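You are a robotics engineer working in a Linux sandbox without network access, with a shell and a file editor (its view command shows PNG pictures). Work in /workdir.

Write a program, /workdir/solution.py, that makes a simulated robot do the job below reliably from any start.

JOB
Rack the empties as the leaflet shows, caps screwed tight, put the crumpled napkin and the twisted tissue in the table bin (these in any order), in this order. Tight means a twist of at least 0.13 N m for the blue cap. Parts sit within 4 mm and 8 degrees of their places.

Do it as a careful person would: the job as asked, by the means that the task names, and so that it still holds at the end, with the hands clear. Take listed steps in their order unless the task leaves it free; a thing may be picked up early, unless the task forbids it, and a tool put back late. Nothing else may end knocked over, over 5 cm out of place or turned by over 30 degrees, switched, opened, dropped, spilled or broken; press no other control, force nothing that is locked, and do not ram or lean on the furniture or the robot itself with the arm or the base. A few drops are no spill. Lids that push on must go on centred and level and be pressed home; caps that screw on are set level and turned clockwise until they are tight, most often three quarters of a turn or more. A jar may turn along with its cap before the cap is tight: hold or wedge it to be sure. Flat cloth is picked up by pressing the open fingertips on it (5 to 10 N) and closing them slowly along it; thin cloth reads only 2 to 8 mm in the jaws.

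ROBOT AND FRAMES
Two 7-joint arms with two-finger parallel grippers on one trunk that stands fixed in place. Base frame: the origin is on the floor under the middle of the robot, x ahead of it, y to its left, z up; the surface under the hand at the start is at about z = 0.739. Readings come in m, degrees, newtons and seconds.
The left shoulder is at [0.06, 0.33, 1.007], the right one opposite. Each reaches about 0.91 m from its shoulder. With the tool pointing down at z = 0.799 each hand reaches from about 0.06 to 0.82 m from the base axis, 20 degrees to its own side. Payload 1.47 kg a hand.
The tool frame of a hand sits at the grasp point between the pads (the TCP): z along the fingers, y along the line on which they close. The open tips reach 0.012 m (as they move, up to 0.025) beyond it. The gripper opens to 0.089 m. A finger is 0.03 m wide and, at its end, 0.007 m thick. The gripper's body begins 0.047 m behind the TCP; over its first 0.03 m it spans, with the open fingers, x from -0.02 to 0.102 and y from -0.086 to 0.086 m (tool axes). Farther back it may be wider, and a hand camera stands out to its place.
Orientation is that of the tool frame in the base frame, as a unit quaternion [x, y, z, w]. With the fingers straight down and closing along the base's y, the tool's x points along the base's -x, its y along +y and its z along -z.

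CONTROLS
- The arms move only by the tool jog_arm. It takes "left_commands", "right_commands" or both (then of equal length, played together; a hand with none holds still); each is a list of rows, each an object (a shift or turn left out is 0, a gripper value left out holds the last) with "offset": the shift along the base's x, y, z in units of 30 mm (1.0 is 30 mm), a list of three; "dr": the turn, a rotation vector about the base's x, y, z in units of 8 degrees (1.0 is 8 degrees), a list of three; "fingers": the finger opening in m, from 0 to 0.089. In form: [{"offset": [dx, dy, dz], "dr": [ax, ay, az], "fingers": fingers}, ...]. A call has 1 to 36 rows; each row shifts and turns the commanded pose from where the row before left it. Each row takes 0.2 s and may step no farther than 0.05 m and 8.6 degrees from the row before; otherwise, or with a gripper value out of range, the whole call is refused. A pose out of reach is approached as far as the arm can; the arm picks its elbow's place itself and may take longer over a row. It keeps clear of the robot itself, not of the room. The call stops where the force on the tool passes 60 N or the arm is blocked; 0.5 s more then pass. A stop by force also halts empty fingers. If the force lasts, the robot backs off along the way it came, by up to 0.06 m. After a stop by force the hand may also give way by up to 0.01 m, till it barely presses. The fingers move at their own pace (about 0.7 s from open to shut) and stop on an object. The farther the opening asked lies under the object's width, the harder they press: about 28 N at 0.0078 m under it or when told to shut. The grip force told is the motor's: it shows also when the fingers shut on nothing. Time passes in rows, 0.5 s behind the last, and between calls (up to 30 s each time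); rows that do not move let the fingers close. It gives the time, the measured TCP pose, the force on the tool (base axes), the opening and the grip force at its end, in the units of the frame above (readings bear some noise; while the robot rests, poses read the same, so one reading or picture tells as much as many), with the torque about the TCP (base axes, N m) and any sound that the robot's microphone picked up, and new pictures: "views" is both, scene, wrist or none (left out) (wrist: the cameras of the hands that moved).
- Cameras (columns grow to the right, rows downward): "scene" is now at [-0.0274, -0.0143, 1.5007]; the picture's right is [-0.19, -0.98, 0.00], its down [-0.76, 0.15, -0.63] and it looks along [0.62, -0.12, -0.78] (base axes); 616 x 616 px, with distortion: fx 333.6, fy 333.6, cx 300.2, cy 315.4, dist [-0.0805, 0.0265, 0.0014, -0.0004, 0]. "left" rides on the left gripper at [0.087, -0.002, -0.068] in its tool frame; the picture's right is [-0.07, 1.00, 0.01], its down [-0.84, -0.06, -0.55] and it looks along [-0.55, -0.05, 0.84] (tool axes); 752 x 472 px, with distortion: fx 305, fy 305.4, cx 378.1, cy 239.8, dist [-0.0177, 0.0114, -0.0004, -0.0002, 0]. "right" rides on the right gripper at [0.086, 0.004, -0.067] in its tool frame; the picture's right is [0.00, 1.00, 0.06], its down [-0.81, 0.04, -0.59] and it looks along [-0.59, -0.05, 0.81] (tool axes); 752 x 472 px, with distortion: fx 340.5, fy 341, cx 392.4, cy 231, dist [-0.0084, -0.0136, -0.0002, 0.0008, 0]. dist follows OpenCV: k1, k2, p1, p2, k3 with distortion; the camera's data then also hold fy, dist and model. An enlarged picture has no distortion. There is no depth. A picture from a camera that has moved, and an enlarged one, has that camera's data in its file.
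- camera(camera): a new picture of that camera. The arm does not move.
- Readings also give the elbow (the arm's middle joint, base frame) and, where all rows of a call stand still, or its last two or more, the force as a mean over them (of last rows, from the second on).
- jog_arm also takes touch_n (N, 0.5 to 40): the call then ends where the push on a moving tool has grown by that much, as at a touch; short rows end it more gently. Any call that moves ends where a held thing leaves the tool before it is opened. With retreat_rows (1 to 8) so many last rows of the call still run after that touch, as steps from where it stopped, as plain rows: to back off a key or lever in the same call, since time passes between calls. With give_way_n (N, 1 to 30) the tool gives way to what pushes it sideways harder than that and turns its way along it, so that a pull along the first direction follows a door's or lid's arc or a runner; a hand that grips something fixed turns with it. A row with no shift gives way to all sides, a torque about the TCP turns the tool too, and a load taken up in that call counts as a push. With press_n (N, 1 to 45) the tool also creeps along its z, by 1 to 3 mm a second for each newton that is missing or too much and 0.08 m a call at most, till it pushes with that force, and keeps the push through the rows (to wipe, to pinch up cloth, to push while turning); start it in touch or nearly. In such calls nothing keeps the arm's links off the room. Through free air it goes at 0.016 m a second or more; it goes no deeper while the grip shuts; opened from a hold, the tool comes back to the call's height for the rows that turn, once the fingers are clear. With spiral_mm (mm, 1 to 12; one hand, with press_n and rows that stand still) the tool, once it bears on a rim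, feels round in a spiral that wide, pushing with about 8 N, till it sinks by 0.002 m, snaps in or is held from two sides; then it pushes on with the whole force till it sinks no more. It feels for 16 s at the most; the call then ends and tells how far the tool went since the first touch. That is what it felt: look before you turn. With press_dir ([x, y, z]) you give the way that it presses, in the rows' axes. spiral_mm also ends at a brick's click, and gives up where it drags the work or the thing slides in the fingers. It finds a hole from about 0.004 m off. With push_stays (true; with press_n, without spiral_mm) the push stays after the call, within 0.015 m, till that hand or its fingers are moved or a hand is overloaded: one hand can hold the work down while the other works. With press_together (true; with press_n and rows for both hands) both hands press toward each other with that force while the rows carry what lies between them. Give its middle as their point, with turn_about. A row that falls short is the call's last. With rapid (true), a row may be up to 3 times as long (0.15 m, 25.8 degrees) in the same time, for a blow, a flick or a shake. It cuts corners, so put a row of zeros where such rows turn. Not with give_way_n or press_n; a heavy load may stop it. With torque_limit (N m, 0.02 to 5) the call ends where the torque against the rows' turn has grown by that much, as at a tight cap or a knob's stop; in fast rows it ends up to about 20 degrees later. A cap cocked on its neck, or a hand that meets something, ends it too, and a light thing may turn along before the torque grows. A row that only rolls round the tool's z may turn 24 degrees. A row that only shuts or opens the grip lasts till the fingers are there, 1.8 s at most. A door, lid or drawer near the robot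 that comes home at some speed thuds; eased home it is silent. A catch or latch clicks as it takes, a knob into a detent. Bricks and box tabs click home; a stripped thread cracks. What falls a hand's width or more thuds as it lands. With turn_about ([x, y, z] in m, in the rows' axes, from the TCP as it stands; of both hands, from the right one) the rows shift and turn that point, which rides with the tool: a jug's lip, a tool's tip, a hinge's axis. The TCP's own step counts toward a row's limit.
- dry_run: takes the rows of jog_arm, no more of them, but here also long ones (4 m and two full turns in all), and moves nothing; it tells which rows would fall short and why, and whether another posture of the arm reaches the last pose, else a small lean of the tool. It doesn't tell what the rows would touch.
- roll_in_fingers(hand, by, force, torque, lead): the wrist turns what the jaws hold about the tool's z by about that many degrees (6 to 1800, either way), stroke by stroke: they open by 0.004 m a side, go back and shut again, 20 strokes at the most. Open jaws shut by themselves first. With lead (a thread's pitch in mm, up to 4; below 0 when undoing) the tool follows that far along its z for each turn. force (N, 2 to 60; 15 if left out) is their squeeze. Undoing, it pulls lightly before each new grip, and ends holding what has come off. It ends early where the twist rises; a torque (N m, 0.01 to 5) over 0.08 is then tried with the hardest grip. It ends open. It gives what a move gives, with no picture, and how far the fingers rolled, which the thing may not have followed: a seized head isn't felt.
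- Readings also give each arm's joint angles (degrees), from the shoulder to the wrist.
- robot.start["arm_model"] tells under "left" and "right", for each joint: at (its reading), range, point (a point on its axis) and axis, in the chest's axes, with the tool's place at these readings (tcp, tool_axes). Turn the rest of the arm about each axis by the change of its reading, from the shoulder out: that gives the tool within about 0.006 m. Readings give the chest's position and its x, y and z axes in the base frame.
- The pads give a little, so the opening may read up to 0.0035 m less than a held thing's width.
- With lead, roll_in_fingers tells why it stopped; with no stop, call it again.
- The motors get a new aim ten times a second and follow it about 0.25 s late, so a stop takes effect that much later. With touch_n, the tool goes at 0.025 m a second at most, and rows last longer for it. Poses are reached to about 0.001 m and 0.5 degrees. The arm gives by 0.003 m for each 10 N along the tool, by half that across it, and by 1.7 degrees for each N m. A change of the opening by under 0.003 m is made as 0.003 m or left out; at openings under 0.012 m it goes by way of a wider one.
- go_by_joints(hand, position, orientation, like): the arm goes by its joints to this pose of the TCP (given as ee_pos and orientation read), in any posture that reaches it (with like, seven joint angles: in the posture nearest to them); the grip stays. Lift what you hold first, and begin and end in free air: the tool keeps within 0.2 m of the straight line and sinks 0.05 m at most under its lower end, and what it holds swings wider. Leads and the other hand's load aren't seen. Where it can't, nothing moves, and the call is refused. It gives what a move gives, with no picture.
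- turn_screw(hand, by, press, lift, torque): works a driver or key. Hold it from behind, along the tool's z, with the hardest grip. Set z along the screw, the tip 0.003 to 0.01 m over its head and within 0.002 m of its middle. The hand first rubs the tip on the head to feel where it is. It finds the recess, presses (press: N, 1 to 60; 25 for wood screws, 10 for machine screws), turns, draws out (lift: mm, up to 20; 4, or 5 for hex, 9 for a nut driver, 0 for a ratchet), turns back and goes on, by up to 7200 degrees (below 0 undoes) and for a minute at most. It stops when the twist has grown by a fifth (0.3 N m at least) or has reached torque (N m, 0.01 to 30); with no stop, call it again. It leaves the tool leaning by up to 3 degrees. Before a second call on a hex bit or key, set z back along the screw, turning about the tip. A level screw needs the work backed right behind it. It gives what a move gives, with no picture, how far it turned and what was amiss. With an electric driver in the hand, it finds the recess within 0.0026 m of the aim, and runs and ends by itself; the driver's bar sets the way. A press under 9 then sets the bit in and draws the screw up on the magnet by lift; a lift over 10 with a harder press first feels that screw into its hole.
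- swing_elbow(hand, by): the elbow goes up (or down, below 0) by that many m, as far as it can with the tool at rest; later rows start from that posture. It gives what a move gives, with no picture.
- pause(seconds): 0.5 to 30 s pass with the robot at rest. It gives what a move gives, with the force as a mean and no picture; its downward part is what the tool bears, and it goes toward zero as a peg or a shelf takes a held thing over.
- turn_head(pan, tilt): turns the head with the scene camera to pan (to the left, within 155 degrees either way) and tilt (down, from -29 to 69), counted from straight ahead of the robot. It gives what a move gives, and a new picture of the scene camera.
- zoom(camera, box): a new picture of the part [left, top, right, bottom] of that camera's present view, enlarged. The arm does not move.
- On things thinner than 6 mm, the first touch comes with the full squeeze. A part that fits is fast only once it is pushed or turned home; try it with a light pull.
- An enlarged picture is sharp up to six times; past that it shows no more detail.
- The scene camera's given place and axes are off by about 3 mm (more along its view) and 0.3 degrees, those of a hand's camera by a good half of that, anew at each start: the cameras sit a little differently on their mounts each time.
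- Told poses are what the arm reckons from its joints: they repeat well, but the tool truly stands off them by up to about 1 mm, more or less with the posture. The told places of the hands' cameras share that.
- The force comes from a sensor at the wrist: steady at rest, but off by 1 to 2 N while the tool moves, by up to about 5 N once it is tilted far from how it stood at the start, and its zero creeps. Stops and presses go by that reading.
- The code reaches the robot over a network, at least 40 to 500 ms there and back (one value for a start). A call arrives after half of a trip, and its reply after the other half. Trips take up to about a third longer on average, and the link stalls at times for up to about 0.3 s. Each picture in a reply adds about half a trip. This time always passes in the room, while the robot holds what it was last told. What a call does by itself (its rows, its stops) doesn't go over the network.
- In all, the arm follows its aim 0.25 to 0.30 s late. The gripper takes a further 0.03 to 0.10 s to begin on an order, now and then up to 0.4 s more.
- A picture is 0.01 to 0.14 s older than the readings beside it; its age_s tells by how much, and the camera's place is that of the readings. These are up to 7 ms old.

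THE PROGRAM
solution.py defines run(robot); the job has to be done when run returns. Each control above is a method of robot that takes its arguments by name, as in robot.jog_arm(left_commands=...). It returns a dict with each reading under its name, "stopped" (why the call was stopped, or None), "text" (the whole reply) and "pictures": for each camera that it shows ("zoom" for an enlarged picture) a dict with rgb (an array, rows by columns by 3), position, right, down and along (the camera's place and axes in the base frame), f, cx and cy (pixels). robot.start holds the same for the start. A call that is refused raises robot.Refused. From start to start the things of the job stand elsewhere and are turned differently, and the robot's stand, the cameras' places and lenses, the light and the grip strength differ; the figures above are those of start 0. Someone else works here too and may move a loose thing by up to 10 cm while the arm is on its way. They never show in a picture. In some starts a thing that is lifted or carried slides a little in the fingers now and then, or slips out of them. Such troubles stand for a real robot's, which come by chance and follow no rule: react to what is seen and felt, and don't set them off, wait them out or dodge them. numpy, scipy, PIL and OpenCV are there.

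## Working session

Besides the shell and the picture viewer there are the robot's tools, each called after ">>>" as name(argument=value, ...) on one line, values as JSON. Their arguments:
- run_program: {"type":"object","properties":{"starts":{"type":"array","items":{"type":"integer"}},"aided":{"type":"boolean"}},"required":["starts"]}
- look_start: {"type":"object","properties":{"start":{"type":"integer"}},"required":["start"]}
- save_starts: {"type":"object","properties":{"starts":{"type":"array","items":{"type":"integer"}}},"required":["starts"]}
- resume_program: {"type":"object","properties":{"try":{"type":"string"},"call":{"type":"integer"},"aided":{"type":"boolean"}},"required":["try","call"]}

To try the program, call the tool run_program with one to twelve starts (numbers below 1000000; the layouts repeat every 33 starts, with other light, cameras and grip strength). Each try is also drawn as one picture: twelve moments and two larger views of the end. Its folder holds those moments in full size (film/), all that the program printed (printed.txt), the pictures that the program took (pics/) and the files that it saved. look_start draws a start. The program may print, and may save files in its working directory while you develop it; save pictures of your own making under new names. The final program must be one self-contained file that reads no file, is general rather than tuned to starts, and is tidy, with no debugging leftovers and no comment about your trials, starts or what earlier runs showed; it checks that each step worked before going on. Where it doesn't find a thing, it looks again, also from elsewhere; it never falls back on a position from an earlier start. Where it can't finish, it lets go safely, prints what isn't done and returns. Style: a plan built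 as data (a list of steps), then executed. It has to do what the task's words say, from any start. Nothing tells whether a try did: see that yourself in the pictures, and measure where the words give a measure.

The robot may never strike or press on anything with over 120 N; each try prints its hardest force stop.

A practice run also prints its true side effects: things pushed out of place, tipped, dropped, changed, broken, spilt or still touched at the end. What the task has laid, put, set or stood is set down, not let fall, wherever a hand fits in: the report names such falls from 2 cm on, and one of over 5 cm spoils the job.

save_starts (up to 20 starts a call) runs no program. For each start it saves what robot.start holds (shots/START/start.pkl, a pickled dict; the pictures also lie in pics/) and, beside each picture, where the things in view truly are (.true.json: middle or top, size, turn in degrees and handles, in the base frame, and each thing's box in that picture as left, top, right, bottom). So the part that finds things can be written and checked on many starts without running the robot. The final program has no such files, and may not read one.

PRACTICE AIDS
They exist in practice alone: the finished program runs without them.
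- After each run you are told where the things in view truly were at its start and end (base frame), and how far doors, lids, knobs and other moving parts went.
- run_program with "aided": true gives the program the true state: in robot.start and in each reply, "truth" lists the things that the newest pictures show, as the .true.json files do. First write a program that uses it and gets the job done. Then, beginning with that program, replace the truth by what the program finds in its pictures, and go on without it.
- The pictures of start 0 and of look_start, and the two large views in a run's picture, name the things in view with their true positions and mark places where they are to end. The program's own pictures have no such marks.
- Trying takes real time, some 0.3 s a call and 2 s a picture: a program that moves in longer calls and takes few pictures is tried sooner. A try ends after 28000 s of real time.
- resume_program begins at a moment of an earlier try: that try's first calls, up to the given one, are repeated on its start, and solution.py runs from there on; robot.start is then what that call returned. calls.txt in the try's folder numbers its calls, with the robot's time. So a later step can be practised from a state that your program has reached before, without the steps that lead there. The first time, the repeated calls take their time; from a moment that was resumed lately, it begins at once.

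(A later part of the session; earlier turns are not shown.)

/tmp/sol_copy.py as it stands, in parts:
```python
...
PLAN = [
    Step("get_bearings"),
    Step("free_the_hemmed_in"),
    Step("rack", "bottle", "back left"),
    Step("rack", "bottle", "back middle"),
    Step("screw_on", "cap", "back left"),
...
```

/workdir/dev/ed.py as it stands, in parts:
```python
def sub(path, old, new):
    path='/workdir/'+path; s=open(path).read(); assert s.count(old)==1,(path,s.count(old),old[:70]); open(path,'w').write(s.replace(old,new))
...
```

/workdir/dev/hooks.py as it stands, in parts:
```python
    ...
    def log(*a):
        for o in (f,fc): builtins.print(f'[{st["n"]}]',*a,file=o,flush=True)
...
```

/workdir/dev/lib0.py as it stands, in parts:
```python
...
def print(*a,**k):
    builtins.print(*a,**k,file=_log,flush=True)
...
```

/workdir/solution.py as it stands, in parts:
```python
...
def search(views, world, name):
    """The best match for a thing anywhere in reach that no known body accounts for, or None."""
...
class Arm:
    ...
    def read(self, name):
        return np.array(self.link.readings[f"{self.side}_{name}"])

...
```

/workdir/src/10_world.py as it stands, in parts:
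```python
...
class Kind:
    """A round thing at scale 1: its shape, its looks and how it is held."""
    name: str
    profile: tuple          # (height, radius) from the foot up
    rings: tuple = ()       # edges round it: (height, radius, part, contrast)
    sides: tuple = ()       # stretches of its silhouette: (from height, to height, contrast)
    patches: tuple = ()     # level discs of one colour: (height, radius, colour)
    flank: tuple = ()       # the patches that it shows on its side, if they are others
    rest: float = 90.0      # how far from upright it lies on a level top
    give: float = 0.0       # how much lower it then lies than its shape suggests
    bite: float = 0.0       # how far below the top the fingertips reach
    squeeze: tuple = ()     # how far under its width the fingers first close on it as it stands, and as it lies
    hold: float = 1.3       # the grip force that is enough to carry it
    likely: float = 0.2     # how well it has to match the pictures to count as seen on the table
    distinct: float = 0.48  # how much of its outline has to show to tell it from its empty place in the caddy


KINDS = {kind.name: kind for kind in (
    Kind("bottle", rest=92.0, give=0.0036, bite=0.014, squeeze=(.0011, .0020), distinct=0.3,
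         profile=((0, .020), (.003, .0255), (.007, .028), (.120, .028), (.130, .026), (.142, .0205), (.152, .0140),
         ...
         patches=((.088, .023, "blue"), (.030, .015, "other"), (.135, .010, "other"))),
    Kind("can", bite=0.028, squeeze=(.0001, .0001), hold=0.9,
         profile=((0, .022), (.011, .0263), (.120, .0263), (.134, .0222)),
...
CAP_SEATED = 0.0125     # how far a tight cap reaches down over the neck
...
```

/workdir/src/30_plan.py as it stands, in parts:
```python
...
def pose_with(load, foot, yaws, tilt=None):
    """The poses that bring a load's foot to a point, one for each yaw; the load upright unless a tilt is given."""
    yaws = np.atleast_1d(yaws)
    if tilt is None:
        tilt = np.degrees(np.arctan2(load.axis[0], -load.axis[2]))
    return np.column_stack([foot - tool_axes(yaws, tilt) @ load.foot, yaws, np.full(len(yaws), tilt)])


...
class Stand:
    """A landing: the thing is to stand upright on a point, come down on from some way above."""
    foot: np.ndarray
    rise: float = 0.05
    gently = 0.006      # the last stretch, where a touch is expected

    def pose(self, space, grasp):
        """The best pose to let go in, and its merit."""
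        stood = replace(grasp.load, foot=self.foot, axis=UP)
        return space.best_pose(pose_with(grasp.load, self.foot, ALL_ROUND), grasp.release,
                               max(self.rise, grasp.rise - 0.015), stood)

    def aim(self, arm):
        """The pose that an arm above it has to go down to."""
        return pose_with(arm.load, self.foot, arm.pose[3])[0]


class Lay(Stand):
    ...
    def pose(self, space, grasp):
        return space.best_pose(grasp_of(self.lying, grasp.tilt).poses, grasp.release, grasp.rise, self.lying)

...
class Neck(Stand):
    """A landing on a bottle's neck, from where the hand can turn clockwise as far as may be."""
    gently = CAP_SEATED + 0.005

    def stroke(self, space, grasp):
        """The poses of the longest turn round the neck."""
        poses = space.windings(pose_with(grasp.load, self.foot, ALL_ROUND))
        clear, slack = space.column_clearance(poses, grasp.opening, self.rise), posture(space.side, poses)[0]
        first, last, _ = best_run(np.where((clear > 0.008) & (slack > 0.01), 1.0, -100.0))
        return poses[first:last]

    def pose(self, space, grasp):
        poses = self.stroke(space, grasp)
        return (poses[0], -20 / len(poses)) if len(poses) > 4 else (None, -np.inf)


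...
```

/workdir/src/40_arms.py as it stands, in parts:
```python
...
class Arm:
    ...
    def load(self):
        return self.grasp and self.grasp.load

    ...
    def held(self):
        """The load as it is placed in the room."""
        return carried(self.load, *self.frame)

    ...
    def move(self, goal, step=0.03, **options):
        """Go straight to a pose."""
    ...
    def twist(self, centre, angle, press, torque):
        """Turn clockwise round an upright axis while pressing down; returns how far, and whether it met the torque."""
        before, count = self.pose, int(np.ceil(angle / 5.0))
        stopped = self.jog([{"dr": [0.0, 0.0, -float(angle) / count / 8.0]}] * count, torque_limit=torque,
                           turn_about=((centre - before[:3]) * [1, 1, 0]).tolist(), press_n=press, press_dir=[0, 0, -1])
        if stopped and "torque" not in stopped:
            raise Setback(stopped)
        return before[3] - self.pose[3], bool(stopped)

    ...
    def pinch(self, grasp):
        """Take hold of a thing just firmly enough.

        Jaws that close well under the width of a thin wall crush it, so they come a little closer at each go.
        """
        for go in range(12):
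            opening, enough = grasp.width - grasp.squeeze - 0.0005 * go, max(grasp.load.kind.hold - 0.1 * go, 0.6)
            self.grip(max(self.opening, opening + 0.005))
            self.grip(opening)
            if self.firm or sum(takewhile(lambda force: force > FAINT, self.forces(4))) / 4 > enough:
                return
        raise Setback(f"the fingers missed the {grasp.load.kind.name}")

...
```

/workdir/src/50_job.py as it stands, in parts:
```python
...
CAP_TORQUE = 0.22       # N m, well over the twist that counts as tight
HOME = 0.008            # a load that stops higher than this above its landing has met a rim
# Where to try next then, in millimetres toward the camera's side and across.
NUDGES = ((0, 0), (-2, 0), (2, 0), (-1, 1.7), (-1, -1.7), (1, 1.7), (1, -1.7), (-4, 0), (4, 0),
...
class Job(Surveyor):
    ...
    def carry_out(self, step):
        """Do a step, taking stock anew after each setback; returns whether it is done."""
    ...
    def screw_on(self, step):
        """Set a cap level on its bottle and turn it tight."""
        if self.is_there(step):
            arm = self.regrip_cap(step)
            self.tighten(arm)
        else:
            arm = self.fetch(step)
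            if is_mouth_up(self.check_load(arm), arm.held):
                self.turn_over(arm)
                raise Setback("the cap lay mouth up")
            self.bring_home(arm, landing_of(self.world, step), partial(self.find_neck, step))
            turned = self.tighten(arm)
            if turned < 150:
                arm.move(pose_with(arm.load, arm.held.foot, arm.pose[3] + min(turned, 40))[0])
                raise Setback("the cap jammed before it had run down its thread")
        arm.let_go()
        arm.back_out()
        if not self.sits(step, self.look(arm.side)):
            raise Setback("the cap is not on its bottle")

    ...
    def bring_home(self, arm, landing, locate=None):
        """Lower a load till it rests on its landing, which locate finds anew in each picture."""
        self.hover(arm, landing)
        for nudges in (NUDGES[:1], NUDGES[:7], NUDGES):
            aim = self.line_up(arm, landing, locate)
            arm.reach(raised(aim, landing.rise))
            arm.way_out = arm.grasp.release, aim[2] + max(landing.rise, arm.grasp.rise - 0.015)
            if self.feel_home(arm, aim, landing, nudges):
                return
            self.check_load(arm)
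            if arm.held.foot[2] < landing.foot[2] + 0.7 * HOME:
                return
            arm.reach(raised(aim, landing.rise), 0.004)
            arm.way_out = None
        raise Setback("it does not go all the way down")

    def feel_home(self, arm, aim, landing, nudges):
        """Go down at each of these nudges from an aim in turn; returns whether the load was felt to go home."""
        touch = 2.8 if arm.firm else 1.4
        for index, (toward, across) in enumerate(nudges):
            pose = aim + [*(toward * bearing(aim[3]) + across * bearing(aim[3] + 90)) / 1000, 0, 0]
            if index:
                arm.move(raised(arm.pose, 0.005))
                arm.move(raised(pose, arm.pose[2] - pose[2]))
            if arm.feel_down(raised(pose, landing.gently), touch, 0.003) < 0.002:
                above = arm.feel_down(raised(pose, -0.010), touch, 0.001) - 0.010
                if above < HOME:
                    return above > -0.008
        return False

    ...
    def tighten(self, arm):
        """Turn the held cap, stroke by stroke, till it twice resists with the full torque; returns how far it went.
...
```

```bash
cd /workdir/runs/071_start104; head -12 log.txt | cut -c1-140; awk -F'[][]' '$2>=360 && $2<=500' log.txt | grep -v 'down short' | cut -c1-150; awk -F'[][]' '$2>=386 && $2<=412' moves.txt | grep -E '^\[[0-9]+\] [0-9]' | sed -E 's/ T \[[^]]*\]//' | cut -c1-210
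```

```text
[18]   caddy q=0.99 (0.701 -0.158 0.741) 34.1 1.042
[18]   search glass None  
[18]   survey  missing {'glass': 1} cup1 can3 bot2 bot4 pap5 pap5 cap1 cap1 gla3
[18] >> get bearings: not all things are to be seen
[40]   caddy q=0.99 (0.701 -0.158 0.741) 34.1 1.042
[40]   search glass None  
[40]   survey {'thorough': False} missing {'glass': 1} cup1 can3 bot2 bot4 pap6 pap4 cap1 cap1 gla3
[40] >> get bearings: not all things are to be seen
[93]   caddy q=0.92 (0.701 -0.159 0.741) 34.1 1.042
[93]   survey {'thorough': True} missing {} cup1 can3 bot2 bot4 pap6 pap5 cap1 cap1 gla2 gla2
[101]   down short 6.3
[102]   level 0.7352 true 0.7360
[364]   caddy q=0.99 (0.703 -0.159 0.735) 34.0 1.048
[364]   search cap (0.575 0.010 0.743)  1.05
[364]   survey {'thorough': False} missing {} cup1 can2 pap7 pap2 gla1 gla2 cap1
[364]   transfer right cap tilt 16.0 pick(0.571 0.008 0.766 30 16) -> Neck(0.742 -0.133 0.909)
[371]   near cap q=0.82 err[0.8 1.1 -0.9] tilt 0/0.0 moved [0.1 1.5]
[374]   near cap q=0.79 err[0.7 0.4 -0.9] tilt 0/0.0 moved [-0.0 -0.6]
[375]   grip 22.2 -> 33.9 28.2N
[377]   load cap q=0.75 err[1.3 0.1 -0.4] tilt 0/0.3 dfoot [0.5 -0.1 -0.4]
[378]   load cap q=0.75 err[1.6 0.4 0.2] tilt 0/0.6 dfoot [0.5 -0.1 -0.4]
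[378]   mouth False -0.11 err[1.6 0.4 0.2] tilt 0/0.6
[383]   load cap q=0.73 err[0.8 1.3 0.3] tilt 1/1.0 dfoot [-0.2 0.2 -0.9]
[386]   near neck q=0.67 err[0.4 0.0 -0.3] tilt 0/0.0 moved [-0.0 -1.1]
[391]   load cap q=0.69 err[0.7 1.6 1.4] tilt 1/0.4 dfoot [0.0 0.1 0.4]
[393]   !!NEW drained bottle (0.743 -0.133 0.864) 1 28
[393]   load cap q=0.71 err[0.1 2.1 1.1] tilt 1/0.8 dfoot [0.0 -0.1 -0.1]
[395]   !!NEW drained bottle (0.739 -0.143 0.865) 5 11
[397]   near neck q=0.38 err[10.5 14.6 -33.3] tilt 5/0.0 moved [7.1 4.6]
[400] >> screw on cap (back middle): the right arm fell short of its aim
[408]   !!NEW drained bottle (0.751 -0.127 0.868) 2 11
[408]   load cap q=0.72 err[0.4 1.7 1.4] tilt 2/0.1 dfoot [-0.1 -0.0 -0.3]
[412]   !!NEW drained bottle (0.502 -0.117 0.781) 78 95
[412]   load cap q=0.48 err[1.7 1.9 -3.9] tilt 78/0.8 dfoot [-0.1 0.0 -2.3]
[416]   !!NEW drained bottle (0.504 -0.115 0.763) 91 18
[416]   load cap q=0.41 err[-1.8 -2.3 -5.0] tilt 91/10.1 dfoot [-4.4 -0.6 -1.2]
[418]   !!NEW drained bottle (0.506 -0.117 0.797) 90 16
[418]   load cap q=0.42 err[-2.3 -3.0 -5.0] tilt 90/9.5 dfoot [-0.0 -0.1 0.5]
[420]   !!NEW drained bottle (0.522 -0.118 0.804) 94 17
[420]   load cap q=0.44 err[-3.1 -3.1 -3.0] tilt 93/2.0 dfoot [-0.1 -0.1 -1.4]
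[441]   !!NEW drained bottle (0.519 -0.125 0.791) 114 15
[441]   load cap q=0.31 err[-3.0 -2.5 -2.7] tilt 113/1.6 dfoot [-0.1 0.1 -0.6]
[443]   !!NEW drained bottle (0.517 -0.125 0.832) 113 29
[443]   load cap q=0.30 err[-3.7 -3.1 -2.0] tilt 113/2.1 dfoot [-0.0 0.0 -0.6]
[490]   load cap q=0.45 err[-8.1 -9.9 -8.8] tilt 114/5.8 dfoot [-9.4 0.0 5.6]
[386] 678.1 r 1r  (0.743 -0.138 0.979 70 16) F [0.3, 0.3, 0.1] w 0.0339 27.9 q [8, 46, 7, 51, 9, 74, -60]  
[387] 679.2 r 1r  (0.740 -0.137 0.978 70 17) F [-0.3, 0.1, -0.1] w 0.0339 27.3 q [7, 45, 8, 54, 10, 73, -60]  
[388] 680.2 r 1r  (0.742 -0.138 0.978 70 17) F [0.2, 0.3, 0.1] w 0.0339 28.0 q [7, 45, 8, 54, 10, 73, -60]  
[389] 682.6 r 8r {'touch_n': 2.8} (0.742 -0.137 0.957 71 17) F [-0.3, 0.2, 0.2] w 0.0339 28.3 q [7, 44, 8, 59, 10, 68, -61]  
[390] 686.1 r 29r {'touch_n': 2.8} (0.741 -0.137 0.947 70 17) F [0.0, 0.3, 0.4] w 0.0339 27.7 q [7, 45, 8, 59, 10, 68, -61] stopped in row 14 (right hand): the force on the tool changed by as much as was asked;
[392] 688.1 r 2r  (0.742 -0.138 0.978 70 17) F [0.2, 0.4, -0.4] w 0.0339 28.1 q [7, 45, 8, 53, 9, 73, -60]  
[394] 689.8 r 1r  (0.736 -0.152 0.979 71 17) F [0.1, 2.1, 0.2] w 0.0339 27.5 q [5, 42, 8, 59, 10, 71, -62]  
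[396] 691.1 r 1r  (0.742 -0.140 0.977 70 16) F [-1.3, -0.6, 0.5] w 0.0336 28.2 q [8, 45, 7, 53, 8, 74, -59]  
[397] 692.1 r 1r  (0.742 -0.137 0.978 70 17) F [-1.0, -0.7, 0.3] w 0.0339 27.5 q [7, 45, 8, 54, 9, 73, -60]  
[398] 693.1 r 1r  (0.748 -0.131 0.981 70 18) F [-0.7, 0.1, 2.7] w 0.0339 28.5 q [7, 47, 8, 51, 10, 73, -60]  
[399] 694.1 r 1r  (0.748 -0.132 0.981 70 18) F [-1.0, 0.7, 5.6] w 0.0339 27.9 q [7, 47, 8, 50, 10, 73, -60]  
[400] 695.1 r 1r  (0.749 -0.132 0.981 71 18) F [-1.0, 1.0, 7.4] w 0.0339 28.4 q [7, 47, 8, 50, 10, 74, -60]  
[401] 696.4 r pause  (0.749 -0.132 0.981 71 18) F [-1.0, 0.6, 7.4] w 0.0339 27.6 q [7, 47, 8, 50, 10, 74, -60]  
[402] 697.6 r pause  (0.749 -0.132 0.981 71 18) F [-0.9, 0.6, 7.5] w 0.0339 27.8 q [7, 47, 8, 50, 9, 74, -60]  
[403] 698.9 r pause  (0.749 -0.132 0.981 70 18) F [-1.2, 0.6, 7.4] w 0.0339 28.3 q [7, 47, 8, 50, 9, 74, -60]  
[404] 700.1 r pause  (0.749 -0.132 0.981 70 18) F [-1.1, 0.7, 7.4] w 0.0339 27.4 q [7, 47, 8, 50, 9, 74, -60]  
[405] 701.4 r pause  (0.749 -0.132 0.981 70 18) F [-1.1, 0.4, 7.5] w 0.0339 28.3 q [7, 47, 8, 50, 9, 74, -60]  
[406] 702.6 r pause  (0.749 -0.132 0.981 70 18) F [-1.2, 0.3, 7.2] w 0.0339 28.5 q [7, 47, 8, 50, 9, 74, -60]  
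[407] 703.9 r pause  (0.749 -0.132 0.981 70 18) F [-1.1, 0.4, 7.3] w 0.0339 28.2 q [7, 47, 8, 50, 9, 74, -60]  
[409] 706.8 r 5r  (0.607 -0.166 0.981 65 18) F [1.2, 0.0, 6.1] w 0.0339 28.1 q [4, 11, 9, 105, 16, 54, -61]  
[410] 708.6 r 5r  (0.460 -0.197 0.980 60 17) F [-0.2, 0.5, -0.2] w 0.0339 28.3 q [3, -18, 8, 136, 20, 52, -60]  
[411] 710.6 r 6r  (0.462 -0.197 0.816 61 19) F [-3.9, 0.5, 2.5] w 0.0343 28.0 q [7, 2, 9, 147, 37, 22, -78]  
```

```bash
cd /workdir; python3 - <<'E'
import glob,re,collections,numpy as np
rows=[]
for f in sum((glob.glob(f'runs/{r}_*/log.txt') for r in ('021','024','036','063','067','069','070','071')),[]):
    src=open(f.replace('log.txt','solution.py')).read()
    off=float(re.search(r'feel_down\(raised\(pose, -(0\.\d+)\), (?:touch|[\d.]+), 0\.001\) - 0\.\d+\n +if above <',src)[1])*1000 if re.search(r'feel_down\(raised\(pose, -(0\.\d+)\), (?:touch|[\d.]+), 0\.001\) - 0\.\d+\n +if above <',src) else None
    cur=None; s=1
    for l in open(f):
        w=l.split()
        if len(w)<2: continue
        if w[1]=='trued': s=float(re.search(r' (\d\.\d\d\d)[/ ]',l)[1])
        if w[1]=='transfer': cur=(w[5] if 'Neck' in l else None); ez=0
        elif w[1]=='load' and cur: ez=float(re.search(r'err\[(.*?)\]',l)[1].split()[2]) if 'err[' in l else 0
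        elif w[1]=='down' and cur and off: rows.append([f[5:17],cur,s,float(w[3])-off,ez,None])
        elif w[1]=='twist' and cur and rows and rows[-1][5] is None: rows[-1][5]=1
a=np.array([[float(r[1]),r[2],r[3],r[4]] for r in rows]); print(len(a))
print(np.sort(a[:,2]).round(1))
print('corrected',np.sort(a[:,2]-a[:,3]).round(1)[[0,1,2,3,len(a)//2,-6,-5,-4,-3,-2,-1]])
print(np.linalg.lstsq(np.c_[np.ones(len(a)),a[:,0],a[:,1]-1,a[:,3]][a[:,2]<10],a[a[:,2]<10,2],rcond=None)[0])
print([r for r in rows if r[3]>8])
E
```

```text
69
[-7.6 -7.6 -7.5 -7.5 -7.4 -7.4 -7.4 -6.7 -6.7 -6.7 -6.7 -6.7 -6.6 -6.6
 -6.5 -6.5 -6.5 -6.5 -6.5 -6.4 -6.4 -6.4 -1.7  0.7  2.5  3.5  3.9  4.
  4.   4.2  4.3  4.3  4.4  4.5  4.8  4.8  4.9  5.1  5.2  5.2  5.3  5.3
  5.3  5.4  5.4  5.4  5.5  5.6  5.8  5.8  5.9  6.1  6.2  6.2  6.2  6.4
  6.5  6.5  6.7  7.   7.1  7.1  7.3  7.6  7.8  7.8  8.1 27.7 29.6]
corrected [-4.7 -4.7 -4.7 -4.7  4.9  7.7  7.8  7.9 17.5 27.7 29.6]
[ 4.09592148 -0.14079062 -4.09860768  1.38344089]
[['071_start104', '16.0', 1.048, 8.100000000000001, 0.3, None], ['071_start104', '16.0', 1.048, 29.6, 0, None], ['071_start104', '16.0', 1.048, 27.700000000000003, 0, None]]
```

```bash
cd /workdir/dev; python - <<'E'
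from ed import *
sub('src/30_plan.py','''    gently = 0.006      # the last stretch, where a touch is expected
''','''    gently = 0.006      # the last stretch, where a touch is expected
    home = 0.008        # a load that stops higher than this has met a rim
''')
sub('src/30_plan.py','''    gently = CAP_SEATED + 0.005
''','''    gently = CAP_SEATED + 0.005
    home = CAP_SEATED - 0.0015
''')
sub('src/50_job.py','''HOME = 0.008            # a load that stops higher than this above its landing has met a rim
# Where to try next then, in''','''# Where to try next when a load has met a rim, in''')
sub('src/50_job.py',"0.7 * HOME","0.7 * landing.home")
sub('src/50_job.py',"if above < HOME:","if above < landing.home:")
sub('src/50_job.py','''            turned = self.tighten(arm)
            if turned < 150:
                arm.move(pose_with(arm.load, arm.held.foot, arm.pose[3] + min(turned, 40))[0])
''','''            yaw = arm.pose[3]
            if self.tighten(arm) < 150:
                arm.twist(arm.held.foot, arm.pose[3] - yaw - 5, 2.0, 4 * CAP_TORQUE)
''')
sub('src/40_arms.py',"int(np.ceil(angle / 5.0))","int(np.ceil(abs(angle) / 5.0))")
E
cd ../runs/071_start105; n=$(grep -m1 crack log.txt | sed -E 's/^\[([0-9]+)\].*/\1/'); awk -F'[][]' -v n=$n '$2>=n-24 && $2<=n+8' moves.txt | grep -v '  grip' | sed -E 's/ q \[[^]]*\]//' | cut -c1-150
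```

```text
[68] camera {'camera': 'right'}
[69] zoom {'camera': 'right', 'box': [88, 55, 567, 356]}
[69]   caddy q=0.99 (0.678 0.114 0.734) -19.2 0.953
[69]   survey  missing {} cup1 can1 bot0 bot1 pap30 pap27 cap1 cap0 gla1 gla0
[69] >> Done: get bearings
[69] >> Done: free the hemmed in
[69]   transfer right bottle tilt 48.0 pick(0.814 -0.208 0.908 -10 48) -> Stand(0.747 0.181 0.740)
[70] 124.5 r 3r  (0.401 -0.250 1.300 13 55) F [0.0, -0.4, 0.2] T [0.03, 0.01, 0.04] w 0.0443 0.0  
[71] 126.5 r 6r  (0.539 -0.236 1.185 6 53) F [-0.1, -0.2, 0.0] T [0.04, -0.02, 0.04] w 0.0443 0.0  
[72] 127.8 r swing_elbow  (0.539 -0.237 1.185 5 53) F [-0.1, -0.5, 0.1] T [0.04, 0.0, 0.07] w 0.0443 0.1  
[73] 129.8 r 6r  (0.677 -0.222 1.072 -3 50) F [0.0, -0.2, 0.2] T [0.03, 0.01, 0.03] w 0.0443 0.1  
[74] 132.5 r 6r  (0.814 -0.208 0.957 -10 48) F [-0.2, -0.5, 0.0] T [0.04, -0.04, 0.06] w 0.0443 0.1  
[75] 134.0 r swing_elbow  (0.814 -0.208 0.957 -10 48) F [-0.3, -0.1, 0.0] T [0.03, -0.04, 0.04] w 0.0443 0.1  
[76] camera {'camera': 'right'}
[76]   near bottle q=0.80 err[0.3 0.8 -0.7] tilt 0/0.0 moved [0.6 0.9]
[77] 135.3 r 1r  (0.815 -0.207 0.957 -10 48) F [-0.3, -0.3, 0.1] T [0.04, -0.03, 0.05] w 0.0443 0.1  
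[78] 137.9 r 10r {'touch_n': 4.0} (0.815 -0.206 0.908 -10 48) F [-0.2, -0.6, 0.3] T [0.07, 0.02, 0.08] w 0.0443 0.1  
[79] camera {'camera': 'right'}
[79]   near bottle q=0.75 err[0.2 0.9 -0.7] tilt 0/0.0 moved [-0.0 0.1]
[80] 139.6 r 3r  (0.814 -0.206 0.908 -10 48) F [-0.2, -0.2, 0.1] T [0.04, -0.02, 0.04] w 0.0256 0.1  
[81] 141.1 r 3r  (0.814 -0.206 0.908 -10 48) F [-0.1, -0.3, 0.5] T [0.05, 0.04, 0.05] w 0.0295 0.0  
[82] 142.6 r 3r  (0.814 -0.206 0.908 -10 48) F [-0.2, -0.3, 0.4] T [0.03, 0.02, 0.05] w 0.0248 0.5  
[83] 143.7 r pause  (0.814 -0.206 0.908 -10 48) F [-0.1, -0.4, 0.2] T [0.04, 0.0, 0.06] w 0.0248 0.8  
[84] 144.8 r pause  (0.814 -0.206 0.908 -10 48) F [-0.1, -0.5, 0.4] T [0.05, 0.03, 0.07] w 0.0248 1.1  
[85] 145.9 r pause  (0.814 -0.206 0.908 -10 48) F [0.0, -0.4, 0.5] T [0.06, 0.04, 0.06] w 0.0248 1.4  
[86] 147.4 r 3r  (0.814 -0.206 0.908 -10 48) F [-0.1, 0.0, 0.4] T [0.02, 0.02, 0.02] w 0.0295 0.0  
[87] 148.9 r 3r  (0.814 -0.206 0.908 -10 48) F [-0.2, 0.1, 0.4] T [0.01, 0.03, 0.01] w 0.0252 0.6  
[88] 150.0 r pause  (0.814 -0.206 0.908 -10 48) F [-0.1, -0.4, 0.2] T [0.05, 0.0, 0.06] w 0.0252 0.5  
[89] 151.1 r pause  (0.814 -0.206 0.908 -10 48) F [-0.3, -0.4, 0.2] T [0.05, -0.01, 0.07] w 0.0252 0.4  
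[90] 152.2 r pause  (0.814 -0.206 0.908 -10 48) F [-0.1, -0.4, 0.2] T [0.04, 0.0, 0.05] w 0.0252 0.6  
[91] 153.5 r 3r  (0.814 -0.206 0.908 -10 48) F [0.0, -0.3, 0.3] T [0.05, 0.02, 0.04] w 0.0292 0.1  
[92] 155.2 r 3r  (0.814 -0.206 0.908 -10 48) F [-0.1, -0.1, 0.0] T [0.02, -0.02, 0.03] w 0.0238 0.2 stopped in row 3 (right hand): the held thing left
[93] 156.4 r 3r  (0.814 -0.206 0.908 -10 48) F [-0.3, -0.3, 0.1] T [0.04, -0.03, 0.05] w 0.0288 0.1  
[94] 157.9 r 3r  (0.814 -0.206 0.908 -10 48) F [-0.2, -0.1, 0.2] T [0.01, 0.0, 0.03] w 0.0241 0.1  
[95] 159.2 r 3r  (0.814 -0.206 0.908 -10 48) F [-0.2, -0.4, 0.2] T [0.05, 0.0, 0.06] w 0.0281 0.0  
[96] 160.7 r 3r  (0.814 -0.206 0.908 -10 48) F [0.0, -0.3, 0.1] T [0.03, 0.01, 0.04] w 0.023 1.4  
[97] 161.8 r pause  (0.814 -0.206 0.908 -10 48) F [-0.1, -0.4, 0.3] T [0.04, 0.01, 0.06] w 0.023 1.0  
[98] 162.9 r pause  (0.814 -0.206 0.908 -10 48) F [-0.3, -0.2, 0.3] T [0.03, 0.0, 0.04] w 0.023 1.6  
[99] 164.0 r pause  (0.814 -0.206 0.908 -10 48) F [-0.3, -0.3, 0.1] T [0.02, -0.04, 0.05] w 0.023 0.9  
[100] 165.1 r 2r  (0.815 -0.207 0.956 -10 48) F [-0.3, -0.3, 0.0] T [0.04, -0.01, 0.05] w 0.023 0.9  
```

```bash
cd /workdir; cat > dev/pinches.py <<'E'
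import glob,re,collections,sys,numpy as np
D=collections.defaultdict(list)
for f in sorted(sum((glob.glob(f'/workdir/runs/{r}_*/moves.txt') for r in sys.argv[1:]),[])):
    cur=None
    for l in open(f):
        w=l.split()
        if len(w)<2: continue
        if w[1]=='transfer' and len(w)>5:
            k=w[3]
            if k=='bottle': k='ly' if abs(float(re.search(r'pick\((.*?)\)',l)[1].split()[4])-float(w[5]))>20 else 'neck'
            cur=[f.split('start')[1].split('/')[0],w[5][:-2],[]]; D[k].append(cur); down=False
        elif cur and 'touch_n' in l: down=True
        elif cur and down and len(w)>3 and w[2] in 'lr' and (m:=re.search(r' w ([\d.]+) ([\d.]+)',l)):
            z=float(re.search(r'\((.*?)\)',l)[1].split()[2])
            if cur[2] and z>cur[3]+.01: cur[2].append([float(m[1])*1e3,[float(m[2])],'up']); cur=None; continue
            if not cur[2]: cur.append(z)
            if w[3]=='3r': cur[2].append([float(m[1])*1e3,[float(m[2])],'!' if 'crack' in l else ''])
            elif w[3]=='pause' and cur[2]: cur[2][-1][1].append(float(m[2]))
        elif w[1]=='>>': cur=None
for k in ('neck','ly','can'):
    print(k)
    o=[]
    for c in D[k]:
        s=c[2]
        if len(s)<2: continue
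        cl=s[:-1][::2]; w0=cl[0][0]
        o.append(c[0]+':'+' '.join(f'{np.mean(F)*10:.0f}{t}' for w,F,t in cl))
    print(' | '.join(o))
E
python3 dev/pinches.py 067 069 070 071
```

```text
neck
34:3 15 | 34:1 14 | 52:1 10 15 | 52:1 7 13 | 68:1 8 10 1 6 10 | 68:0 1 0 0 4 13 | 74:0 14 | 74:10 19 | 75:14 | 75:7 20 | 76:7 18 | 76:14 | 77:0 13 | 77:1 10 21 | 77:6 5 14 | 78:1 14 | 78:0 12 21 | 79:3 14 | 79:6 20 | 79:0 13 | 80:1 18 | 80:8 21 | 80:0 12 20 | 77:0 14 | 77:1 12 20 | 78:0 15 | 78:0 6 19 | 79:4 15 | 79:8 19 | 80:5 18 | 80:12 23 | 81:0 14 | 81:8 6 8 18 | 82:14 | 82:14 | 104:6 22 | 104:7 18 | 105:1 10 5 2! 1 12 | 105:2 0 5 22 | 106:8 18 | 106:1 2 14 | 83:5 17 | 83:11 2 16 | 84:12 9 0 9 16 | 84:0 7 18 | 85:11 9 20 | 85:8 19
ly
34:2 14 | 52:6 7 2 1 0 0 1 12 | 68:1 6 0 0 1 2 2 8 | 68:1 3 1 6 1! 0 1 6 9 | 74:5 11 18 | 75:12 18 | 76:13 | 77:0 11 16 | 78:0 10 3 2 27 | 79:1 11 6 16 | 79:8 15 | 80:5 20 | 80:22 | 77:1 7 17 | 78:1 12 | 79:2 9 1 15 | 80:10 20 | 81:1 8 14 | 82:11 22 | 104:10 18 | 105:0 3 4 5 10 | 106:9 3 2 16 | 83:7 15 | 84:5 4 9 12 | 85:1 8 15
can
34:3 0 11 | 52:0 11 | 68:4 16 | 74:15 | 75:0 14 | 76:11 | 77:0 0 18 | 78:10 | 79:10 | 79:1 1 15 | 79:0 14 | 80:13 | 77:3 5 19 | 78:10 | 78:1 12 | 79:4 17 | 80:4 19 | 81:12 | 82:9 13 | 105:1 11 | 106:0 16 | 83:0 10 | 83:1 14 | 84:1 21 | 84:5 20 | 85:1 10
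```

```bash
cd /workdir/dev; python - <<'E'
from ed import *
sub('src/10_world.py','''    hold: float = 1.3       # the grip force that is enough to carry it
''','''    hold: float = 1.3       # the grip force that is enough to carry it
''')
sub('src/10_world.py',"squeeze=(.0011, .0020), distinct=0.3","squeeze=(.0008, .0018), hold=0.55, distinct=0.3")
sub('src/10_world.py',"hold=0.9","hold=0.55")
sub('src/40_arms.py',"max(grasp.load.kind.hold - 0.1 * go, 0.6)","max(grasp.load.kind.hold - 0.1 * go, 0.55)")
E
cat > exp/soft.py <<'E'


def run(robot):
    job = Job(robot)
    for i in (0, 1, 2, 3, 6):
        if not job.carry_out(PLAN[i]):
            break
E
cd ..; dev/mkexp soft
```

```text
(no output)
```

>>> run_program(starts=[68,105,52,34,84,78], aided=true)

```text
start 68: the program ran to its end; ended at 291 s after 184 calls; force stops 0; side effects: none; picture: runs/072_start68/film.png
truly, at the start (base frame, m): drained bottle middle [0.52, -0.308, 0.829], turned -56.0 degrees; drained bottle middle [0.473, -0.455, 0.769], turned 157.0 degrees; drained can middle [0.812, -0.236, 0.81], turned 22.0 degrees; used tumbler middle [0.672, 0.379, 0.787], turned -138.0 degrees; used tumbler middle [0.342, 0.046, 0.787], turned 121.0 degrees; paper cup middle [0.729, -0.249, 0.779], turned -51.0 degrees; blue cap middle [0.424, -0.015, 0.751], turned -180.0 degrees; blue cap middle [0.391, -0.26, 0.751], turned -133.0 degrees; crumpled napkin middle [0.376, 0.287, 0.757]; twisted tissue middle [0.414, 0.168, 0.755]; clearing caddy middle [0.599, -0.078, 0.763], turned -111.0 degrees; table bin middle [0.576, 0.194, 0.809], turned 17.0 degrees
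truly, at the end (base frame, m): drained bottle middle [0.672, -0.009, 0.835], turned -26.0 degrees; drained bottle middle [0.641, -0.093, 0.835], turned -146.0 degrees; drained can middle [0.609, -0.178, 0.816], turned 32.0 degrees; used tumbler middle [0.672, 0.379, 0.787], turned -138.0 degrees; used tumbler middle [0.342, 0.046, 0.787], turned 121.0 degrees; paper cup middle [0.729, -0.249, 0.779], turned -51.0 degrees; blue cap middle [0.424, -0.015, 0.751], turned -180.0 degrees; blue cap middle [0.391, -0.26, 0.751], turned -133.0 degrees; crumpled napkin middle [0.376, 0.287, 0.757]; table bin top [0.576, 0.194, 0.749], turned 17.0 degrees; twisted tissue middle [0.414, 0.168, 0.755]; clearing caddy middle [0.599, -0.078, 0.763], turned -111.0 degrees; leaflet middle [0.879, 0.054, 0.877], turned -75.0 degrees; table bin middle [0.576, 0.194, 0.809], turned 17.0 degrees

start 105: the program ran to its end; ended at 398 s after 246 calls; force stops 0; side effects: none; picture: runs/072_start105/film.png
truly, at the start (base frame, m): drained bottle middle [0.827, -0.21, 0.817], turned -83.0 degrees; drained bottle middle [0.589, -0.251, 0.76], turned 176.0 degrees; drained can middle [0.747, -0.129, 0.799], turned 95.0 degrees; used tumbler middle [0.662, 0.471, 0.777], turned 73.0 degrees; used tumbler middle [0.528, -0.055, 0.777], turned -115.0 degrees; paper cup middle [0.705, -0.228, 0.77], turned -87.0 degrees; blue cap middle [0.504, 0.056, 0.743], turned -142.0 degrees; blue cap middle [0.463, 0.207, 0.743], turned 17.0 degrees; crumpled napkin middle [0.465, 0.46, 0.749]; twisted tissue middle [0.511, 0.344, 0.747]; table bin middle [0.679, 0.351, 0.796], turned 175.0 degrees
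truly, at the end (base frame, m): drained bottle middle [0.746, 0.181, 0.823], turned -30.0 degrees; drained bottle middle [0.718, 0.099, 0.823], turned -175.0 degrees; drained can middle [0.691, 0.018, 0.805], turned 107.0 degrees; used tumbler middle [0.662, 0.471, 0.777], turned 73.0 degrees; used tumbler middle [0.528, -0.055, 0.777], turned -115.0 degrees; paper cup middle [0.705, -0.228, 0.77], turned -87.0 degrees; blue cap middle [0.504, 0.056, 0.743], turned -142.0 degrees; blue cap middle [0.463, 0.207, 0.743], turned 17.0 degrees; crumpled napkin middle [0.465, 0.46, 0.749]; twisted tissue middle [0.511, 0.344, 0.747]; clearing caddy middle [0.678, 0.114, 0.755], turned -109.0 degrees; leaflet middle [0.971, 0.056, 0.865], turned -84.0 degrees; table bin middle [0.679, 0.351, 0.796], turned 175.0 degrees

start 52: the program ran to its end; ended at 378 s after 188 calls; force stops 0; side effects: none; picture: runs/072_start52/film.png
truly, at the start (base frame, m): drained bottle middle [0.79, 0.042, 0.819], turned 53.0 degrees; drained bottle middle [0.574, -0.327, 0.761], turned 139.0 degrees; drained can middle [0.45, -0.084, 0.801], turned -43.0 degrees; used tumbler middle [0.428, 0.258, 0.779], turned -126.0 degrees; used tumbler middle [0.793, -0.239, 0.779], turned 69.0 degrees; paper cup middle [0.469, 0.476, 0.771], turned -154.0 degrees; blue cap middle [0.605, -0.23, 0.744], turned -93.0 degrees; blue cap middle [0.47, 0.132, 0.744], turned 48.0 degrees; crumpled napkin middle [0.472, 0.392, 0.75]; table bin top [0.649, 0.296, 0.743], turned 115.0 degrees; twisted tissue middle [0.506, 0.272, 0.748]; clearing caddy middle [0.611, -0.013, 0.756], turned -101.0 degrees; table bin middle [0.649, 0.296, 0.805], turned 115.0 degrees
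truly, at the end (base frame, m): drained bottle middle [0.669, 0.063, 0.825], turned 53.0 degrees; drained bottle middle [0.652, -0.02, 0.825], turned -133.0 degrees; drained can middle [0.637, -0.105, 0.807], turned -42.0 degrees; used tumbler middle [0.428, 0.258, 0.779], turned -126.0 degrees; used tumbler middle [0.793, -0.239, 0.779], turned 69.0 degrees; paper cup middle [0.469, 0.476, 0.771], turned -154.0 degrees; blue cap middle [0.605, -0.23, 0.744], turned -93.0 degrees; blue cap middle [0.47, 0.132, 0.744], turned 48.0 degrees; crumpled napkin middle [0.472, 0.392, 0.75]; twisted tissue middle [0.506, 0.272, 0.748]; clearing caddy middle [0.611, -0.013, 0.756], turned -101.0 degrees; leaflet middle [0.996, -0.032, 0.88], turned -87.0 degrees; table bin middle [0.649, 0.296, 0.805], turned 115.0 degrees

start 34: the program ran to its end; ended at 322 s after 203 calls; force stops 0; side effects: none; picture: runs/072_start34/film.png
truly, at the start (base frame, m): drained bottle middle [0.591, -0.487, 0.813], turned -122.0 degrees; drained bottle middle [0.442, -0.469, 0.755], turned 143.0 degrees; drained can middle [0.819, 0.201, 0.795], turned -18.0 degrees; used tumbler middle [0.594, -0.376, 0.773], turned 46.0 degrees; used tumbler middle [0.465, -0.612, 0.773], turned -8.0 degrees; paper cup middle [0.421, 0.142, 0.765], turned 53.0 degrees; blue cap middle [0.449, -0.325, 0.737], turned 175.0 degrees; blue cap middle [0.52, 0.083, 0.737], turned 163.0 degrees; crumpled napkin middle [0.506, 0.261, 0.744]; twisted tissue middle [0.51, 0.137, 0.742]; table bin middle [0.64, 0.123, 0.795], turned -85.0 degrees; clearing caddy middle [0.606, -0.155, 0.749], turned -121.0 degrees
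truly, at the end (base frame, m): drained bottle middle [0.688, -0.103, 0.819], turned -82.0 degrees; drained bottle middle [0.643, -0.178, 0.819], turned -155.0 degrees; drained can middle [0.598, -0.252, 0.801], turned -29.0 degrees; used tumbler middle [0.594, -0.376, 0.773], turned 46.0 degrees; used tumbler middle [0.465, -0.612, 0.773], turned -8.0 degrees; paper cup middle [0.421, 0.142, 0.765], turned 53.0 degrees; blue cap middle [0.449, -0.325, 0.737], turned 175.0 degrees; blue cap middle [0.52, 0.083, 0.737], turned 163.0 degrees; twisted tissue middle [0.51, 0.137, 0.742]; clearing caddy middle [0.606, -0.155, 0.749], turned -121.0 degrees; leaflet middle [0.892, -0.185, 0.873], turned -106.0 degrees; table bin middle [0.64, 0.123, 0.795], turned -85.0 degrees

start 84: the program ran to its end; ended at 453 s after 275 calls; force stops 0; side effects: none; picture: runs/072_start84/film.png
truly, at the start (base frame, m): drained bottle middle [0.626, -0.526, 0.816], turned 10.0 degrees; drained bottle middle [0.546, -0.474, 0.76], turned 173.0 degrees; drained can middle [0.9, 0.19, 0.799], turned 158.0 degrees; used tumbler middle [0.535, -0.196, 0.777], turned 50.0 degrees; used tumbler middle [0.511, 0.004, 0.777], turned 120.0 degrees; paper cup middle [0.685, -0.418, 0.77], turned -82.0 degrees; blue cap middle [0.468, -0.248, 0.743], turned 156.0 degrees; blue cap middle [0.568, -0.109, 0.743], turned -105.0 degrees; crumpled napkin middle [0.644, 0.272, 0.75]; twisted tissue middle [0.637, 0.147, 0.748]; clearing caddy middle [0.708, -0.154, 0.755], turned -106.0 degrees
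truly, at the end (base frame, m): drained bottle middle [0.772, -0.086, 0.822], turned 53.0 degrees; drained bottle middle [0.748, -0.167, 0.822], turned -154.0 degrees; drained can middle [0.725, -0.246, 0.804], turned -178.0 degrees; used tumbler middle [0.535, -0.196, 0.777], turned 50.0 degrees; used tumbler middle [0.511, 0.004, 0.777], turned 120.0 degrees; paper cup middle [0.685, -0.418, 0.77], turned -82.0 degrees; blue cap middle [0.468, -0.248, 0.743], turned 156.0 degrees; blue cap middle [0.568, -0.109, 0.743], turned -105.0 degrees; crumpled napkin middle [0.644, 0.272, 0.75]; twisted tissue middle [0.637, 0.147, 0.748]; clearing caddy middle [0.708, -0.154, 0.755], turned -106.0 degrees; leaflet middle [0.963, -0.179, 0.866], turned -103.0 degrees; table bin middle [0.759, 0.075, 0.8], turned -32.0 degrees

start 78: the program ran to its end; ended at 367 s after 217 calls; force stops 0; side effects: none; picture: runs/072_start78/film.png
truly, at the start (base frame, m): drained bottle middle [0.728, -0.281, 0.837], turned 76.0 degrees; drained bottle middle [0.544, -0.404, 0.771], turned 177.0 degrees; drained can middle [0.624, -0.378, 0.816], turned 68.0 degrees; used tumbler middle [0.739, -0.389, 0.791], turned -125.0 degrees; used tumbler middle [0.645, 0.351, 0.791], turned 180.0 degrees; paper cup middle [0.559, 0.144, 0.783], turned -95.0 degrees; blue cap middle [0.464, -0.153, 0.752], turned -134.0 degrees; blue cap middle [0.453, 0.159, 0.752], turned 34.0 degrees; crumpled napkin middle [0.544, 0.351, 0.757]; twisted tissue middle [0.559, 0.227, 0.755]; clearing caddy middle [0.664, -0.087, 0.766], turned -75.0 degrees
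truly, at the end (base frame, m): drained bottle middle [0.687, 0.02, 0.843], turned 107.0 degrees; drained bottle middle [0.712, -0.074, 0.843], turned 156.0 degrees; drained can middle [0.737, -0.168, 0.823], turned 106.0 degrees; used tumbler middle [0.739, -0.389, 0.791], turned -125.0 degrees; used tumbler middle [0.645, 0.351, 0.791], turned 180.0 degrees; paper cup middle [0.559, 0.144, 0.783], turned -95.0 degrees; blue cap middle [0.464, -0.153, 0.752], turned -134.0 degrees; blue cap middle [0.453, 0.159, 0.752], turned 34.0 degrees; crumpled napkin middle [0.544, 0.351, 0.757]; table bin top [0.709, 0.195, 0.75], turned -113.0 degrees; twisted tissue middle [0.559, 0.227, 0.755]; clearing caddy middle [0.664, -0.087, 0.766], turned -75.0 degrees; leaflet middle [0.99, -0.043, 0.887], turned -89.0 degrees; table bin middle [0.709, 0.195, 0.811], turned -113.0 degrees
```

```bash
cd /workdir; python3 dev/pinches.py 072; dev/sum 072 | cut -c1-300
```

```text
neck
105:0 0 7 | 105:1 0 7 9 | 34:1 1 15 | 34:1 0 13 | 52:0 0 10 | 52:1 3 12 | 68:0 1 6 | 68:9 | 78:0 1 16 | 78:1 14 | 84:1 8 | 84:4 1 7 16
ly
105:0 3 1 0 0 2 3 5 12 | 34:5 4 14 | 52:1 1 7 | 68:0 8 | 78:3 2 7 | 84:0 7
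can
105:0 17 | 34:4 4 15 | 52:1 8 | 68:0 16 | 78:10 | 78:7 | 84:1 20 | 84:7
072_start34 |botr0 g1.5 |botr-65 g0.7 g1.5 |botr0 g1.3 |canl32 g0.6 g1.2 real 323 cpu 40 clock 322.2 MB 394
072_start52 |botl24 g1.1 |botr-55 g0.9 |botr0 g1.0 |canr0 g1.1 real 363 cpu 45 clock 377.4 MB 405
072_start68 |botr8 g0.8 |botr-55 g1.1 L[126]e7f3 |botr0 g1.0 |canr16 g1.6 real 306 cpu 39 clock 291.1 MB 396
072_start78 |botr16 g1.6 |canr0 g1.0 |botr-65 g0.5 g0.5 |botr16 g1.9 |canr8 g0.9 real 361 cpu 48 clock 367.1 MB 405
072_start84 |botr24 g0.7 |botr-55 g0.7 |botr8 g0.8 g1.1 g1.7 |canl40 g2.2 |canr0 g0.7 d-1.0 
   [241] >> rack can (back right): the can has slipped out of the hand
    real 442 cpu 60 clock 452.4 MB 397
072_start105 d15.0 |botr48 g0.6 |botr75 g0.5 g1.6 L[138]e4f2 
   [149] >> rack bottle (back middle): the bottle has slipped out of the hand
    |botl16 g0.8 g1.6 L[204]e3f1 d-1.7 |canr8 g2.3 real 391 cpu 68 clock 397.7 MB 425
```

```bash
cd /workdir/runs; f(){ awk -F'[][]' -v a=$2 -v b=$3 '$2>=a && $2<=b' $1/moves.txt | grep -vE '  grip|camera' | sed -E 's/ q \[[^]]*\]//; s/ T \[[^]]*\]//' | cut -c1-130; }; f 072_start84 226 235; echo; f 072_start105 128 143; echo; grep -E 'load|down' 072_start68/log.txt | cut -c1-110
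```

```text
[226]   load can q=0.82 err[-0.1 -0.2 0.1] tilt 0/0.7 dfoot [-0.0 1.1 -0.5]
[227] 372.7 r 6r  (0.558 0.004 1.056 30 0) F [-0.5, -0.1, -0.1] w 0.0491 1.2  
[228] 374.4 r 5r  (0.607 -0.126 1.056 30 0) F [-0.2, -0.3, 0.0] w 0.0491 0.4  
[229] 376.1 r 5r  (0.656 -0.254 1.056 30 0) F [-0.1, -0.1, 0.3] w 0.0491 0.4  
[230] 378.1 r 6r  (0.724 -0.245 0.922 30 -0) F [-0.3, -0.3, 0.0] w 0.0491 0.8  
[231]   load can q=0.80 err[0.9 -0.2 0.8] tilt 0/0.6 dfoot [0.9 -0.4 -0.7]
[231]   caddy q=0.91 err[-0.3 0.4 -0.1] yaw -0.3 s 0.934/0.930
[232] 379.6 r 1r  (0.725 -0.245 0.922 30 -0) F [0.1, -0.2, 0.2] w 0.0491 1.1  
[233] 384.1 r 19r {'touch_n': 1.4} (0.725 -0.245 0.867 30 -1) F [-0.3, -0.1, 0.2] w 0.0491 1.1  
[234] 388.0 r 16r {'touch_n': 1.4} (0.725 -0.246 0.851 30 -0) F [-0.3, -0.3, 0.1] w 0.0488 0.1  
[234]   down short -1.0
[235] 389.2 r pause  (0.725 -0.246 0.851 30 -0) F [-0.2, -0.2, 0.2] w 0.0488 0.0  

[128] 209.2 r 3r  (0.591 -0.239 0.767 80 -17) F [-0.6, -0.4, 0.5] w 0.0482 0.5  
[129] 210.3 r pause  (0.591 -0.239 0.767 80 -17) F [-0.5, -0.3, 0.4] w 0.0482 0.4  
[130] 211.4 r pause  (0.591 -0.239 0.767 80 -17) F [-0.3, -0.3, 0.4] w 0.0482 0.8  
[131] 212.6 r pause  (0.591 -0.239 0.767 80 -17) F [-0.5, -0.4, 0.5] w 0.0482 0.3  
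[132] 213.8 r 3r  (0.591 -0.239 0.767 80 -17) F [-0.6, -0.5, 0.3] w 0.0526 0.1  
[133] 215.5 r 3r  (0.591 -0.239 0.767 80 -17) F [-0.4, -0.5, 0.8] w 0.0479 1.6  
[134] 216.6 r pause  (0.591 -0.239 0.767 80 -17) F [-0.2, -0.3, 0.7] w 0.0479 1.6  
[135] 217.7 r pause  (0.591 -0.239 0.767 80 -17) F [-0.4, -0.1, 0.8] w 0.0479 0.9  
[136] 218.8 r pause  (0.591 -0.239 0.767 80 -17) F [-0.1, -0.1, 0.6] w 0.0479 0.7  
[137] 220.1 r 3r  (0.591 -0.239 0.846 80 -17) F [-0.2, -0.4, 0.0] w 0.0479 1.3  
[138]   load bottle q=0.51 err[-1.3 -4.3 -2.8] tilt 92/91.1 dfoot [0.8 -0.1 2.0]
[139] 222.7 r 5r  (0.591 -0.239 0.985 80 -17) F [-0.2, -0.4, 0.3] w 0.0479 1.3  
[140] 225.2 r 8r  (0.570 -0.216 0.985 110 29) F [0.1, -0.9, -0.1] w 0.0479 1.0  
[141] 227.4 r 8r  (0.550 -0.195 0.984 140 74) F [0.3, -1.1, 0.3] w 0.0479 0.5  
[142] 228.9 r 4r  (0.549 -0.194 0.882 140 74) F [0.2, -1.0, 0.2] w 0.0472 0.1  
[143] 230.0 r pause  (0.549 -0.195 0.882 140 74) F [0.3, -1.1, 0.4] w 0.0472 0.0  

[27]   down short 13.3
[88]   load bottle q=0.70 err[0.6 0.1 -1.9] tilt 1/0.6 dfoot [-0.9 -0.8 0.3]
[94]   load bottle q=0.65 err[0.1 0.4 -1.4] tilt 1/0.2 dfoot [0.2 -0.0 -0.0]
[99]   down short 9.2
[119]   load bottle q=0.38 err[-0.3 -0.0 -2.2] tilt 92/91.8 dfoot [-0.4 -0.1 0.4]
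[126]   load bottle q=0.46 err[-6.8 0.3 -1.5] tilt 2/1.2 dfoot [-0.2 1.1 3.1]
[129]   down short 11.2
[143]   load bottle q=0.71 err[-0.1 0.2 -1.9] tilt 0/0.4 dfoot [-0.5 -0.1 -0.1]
[150]   load bottle q=0.64 err[0.5 0.3 -1.8] tilt 0/0.6 dfoot [-1.1 0.6 0.4]
[153]   down short 7.8
[172]   load can q=0.78 err[-0.4 -0.0 -2.1] tilt 0/0.3 dfoot [-0.8 0.7 1.1]
[179]   load can q=0.74 err[-0.0 -0.5 -2.5] tilt 0/0.2 dfoot [0.5 -0.2 0.6]
[181]   down short 8.7
```

```bash
cd /workdir; dev/build
```

```text
2213 solution.py
```

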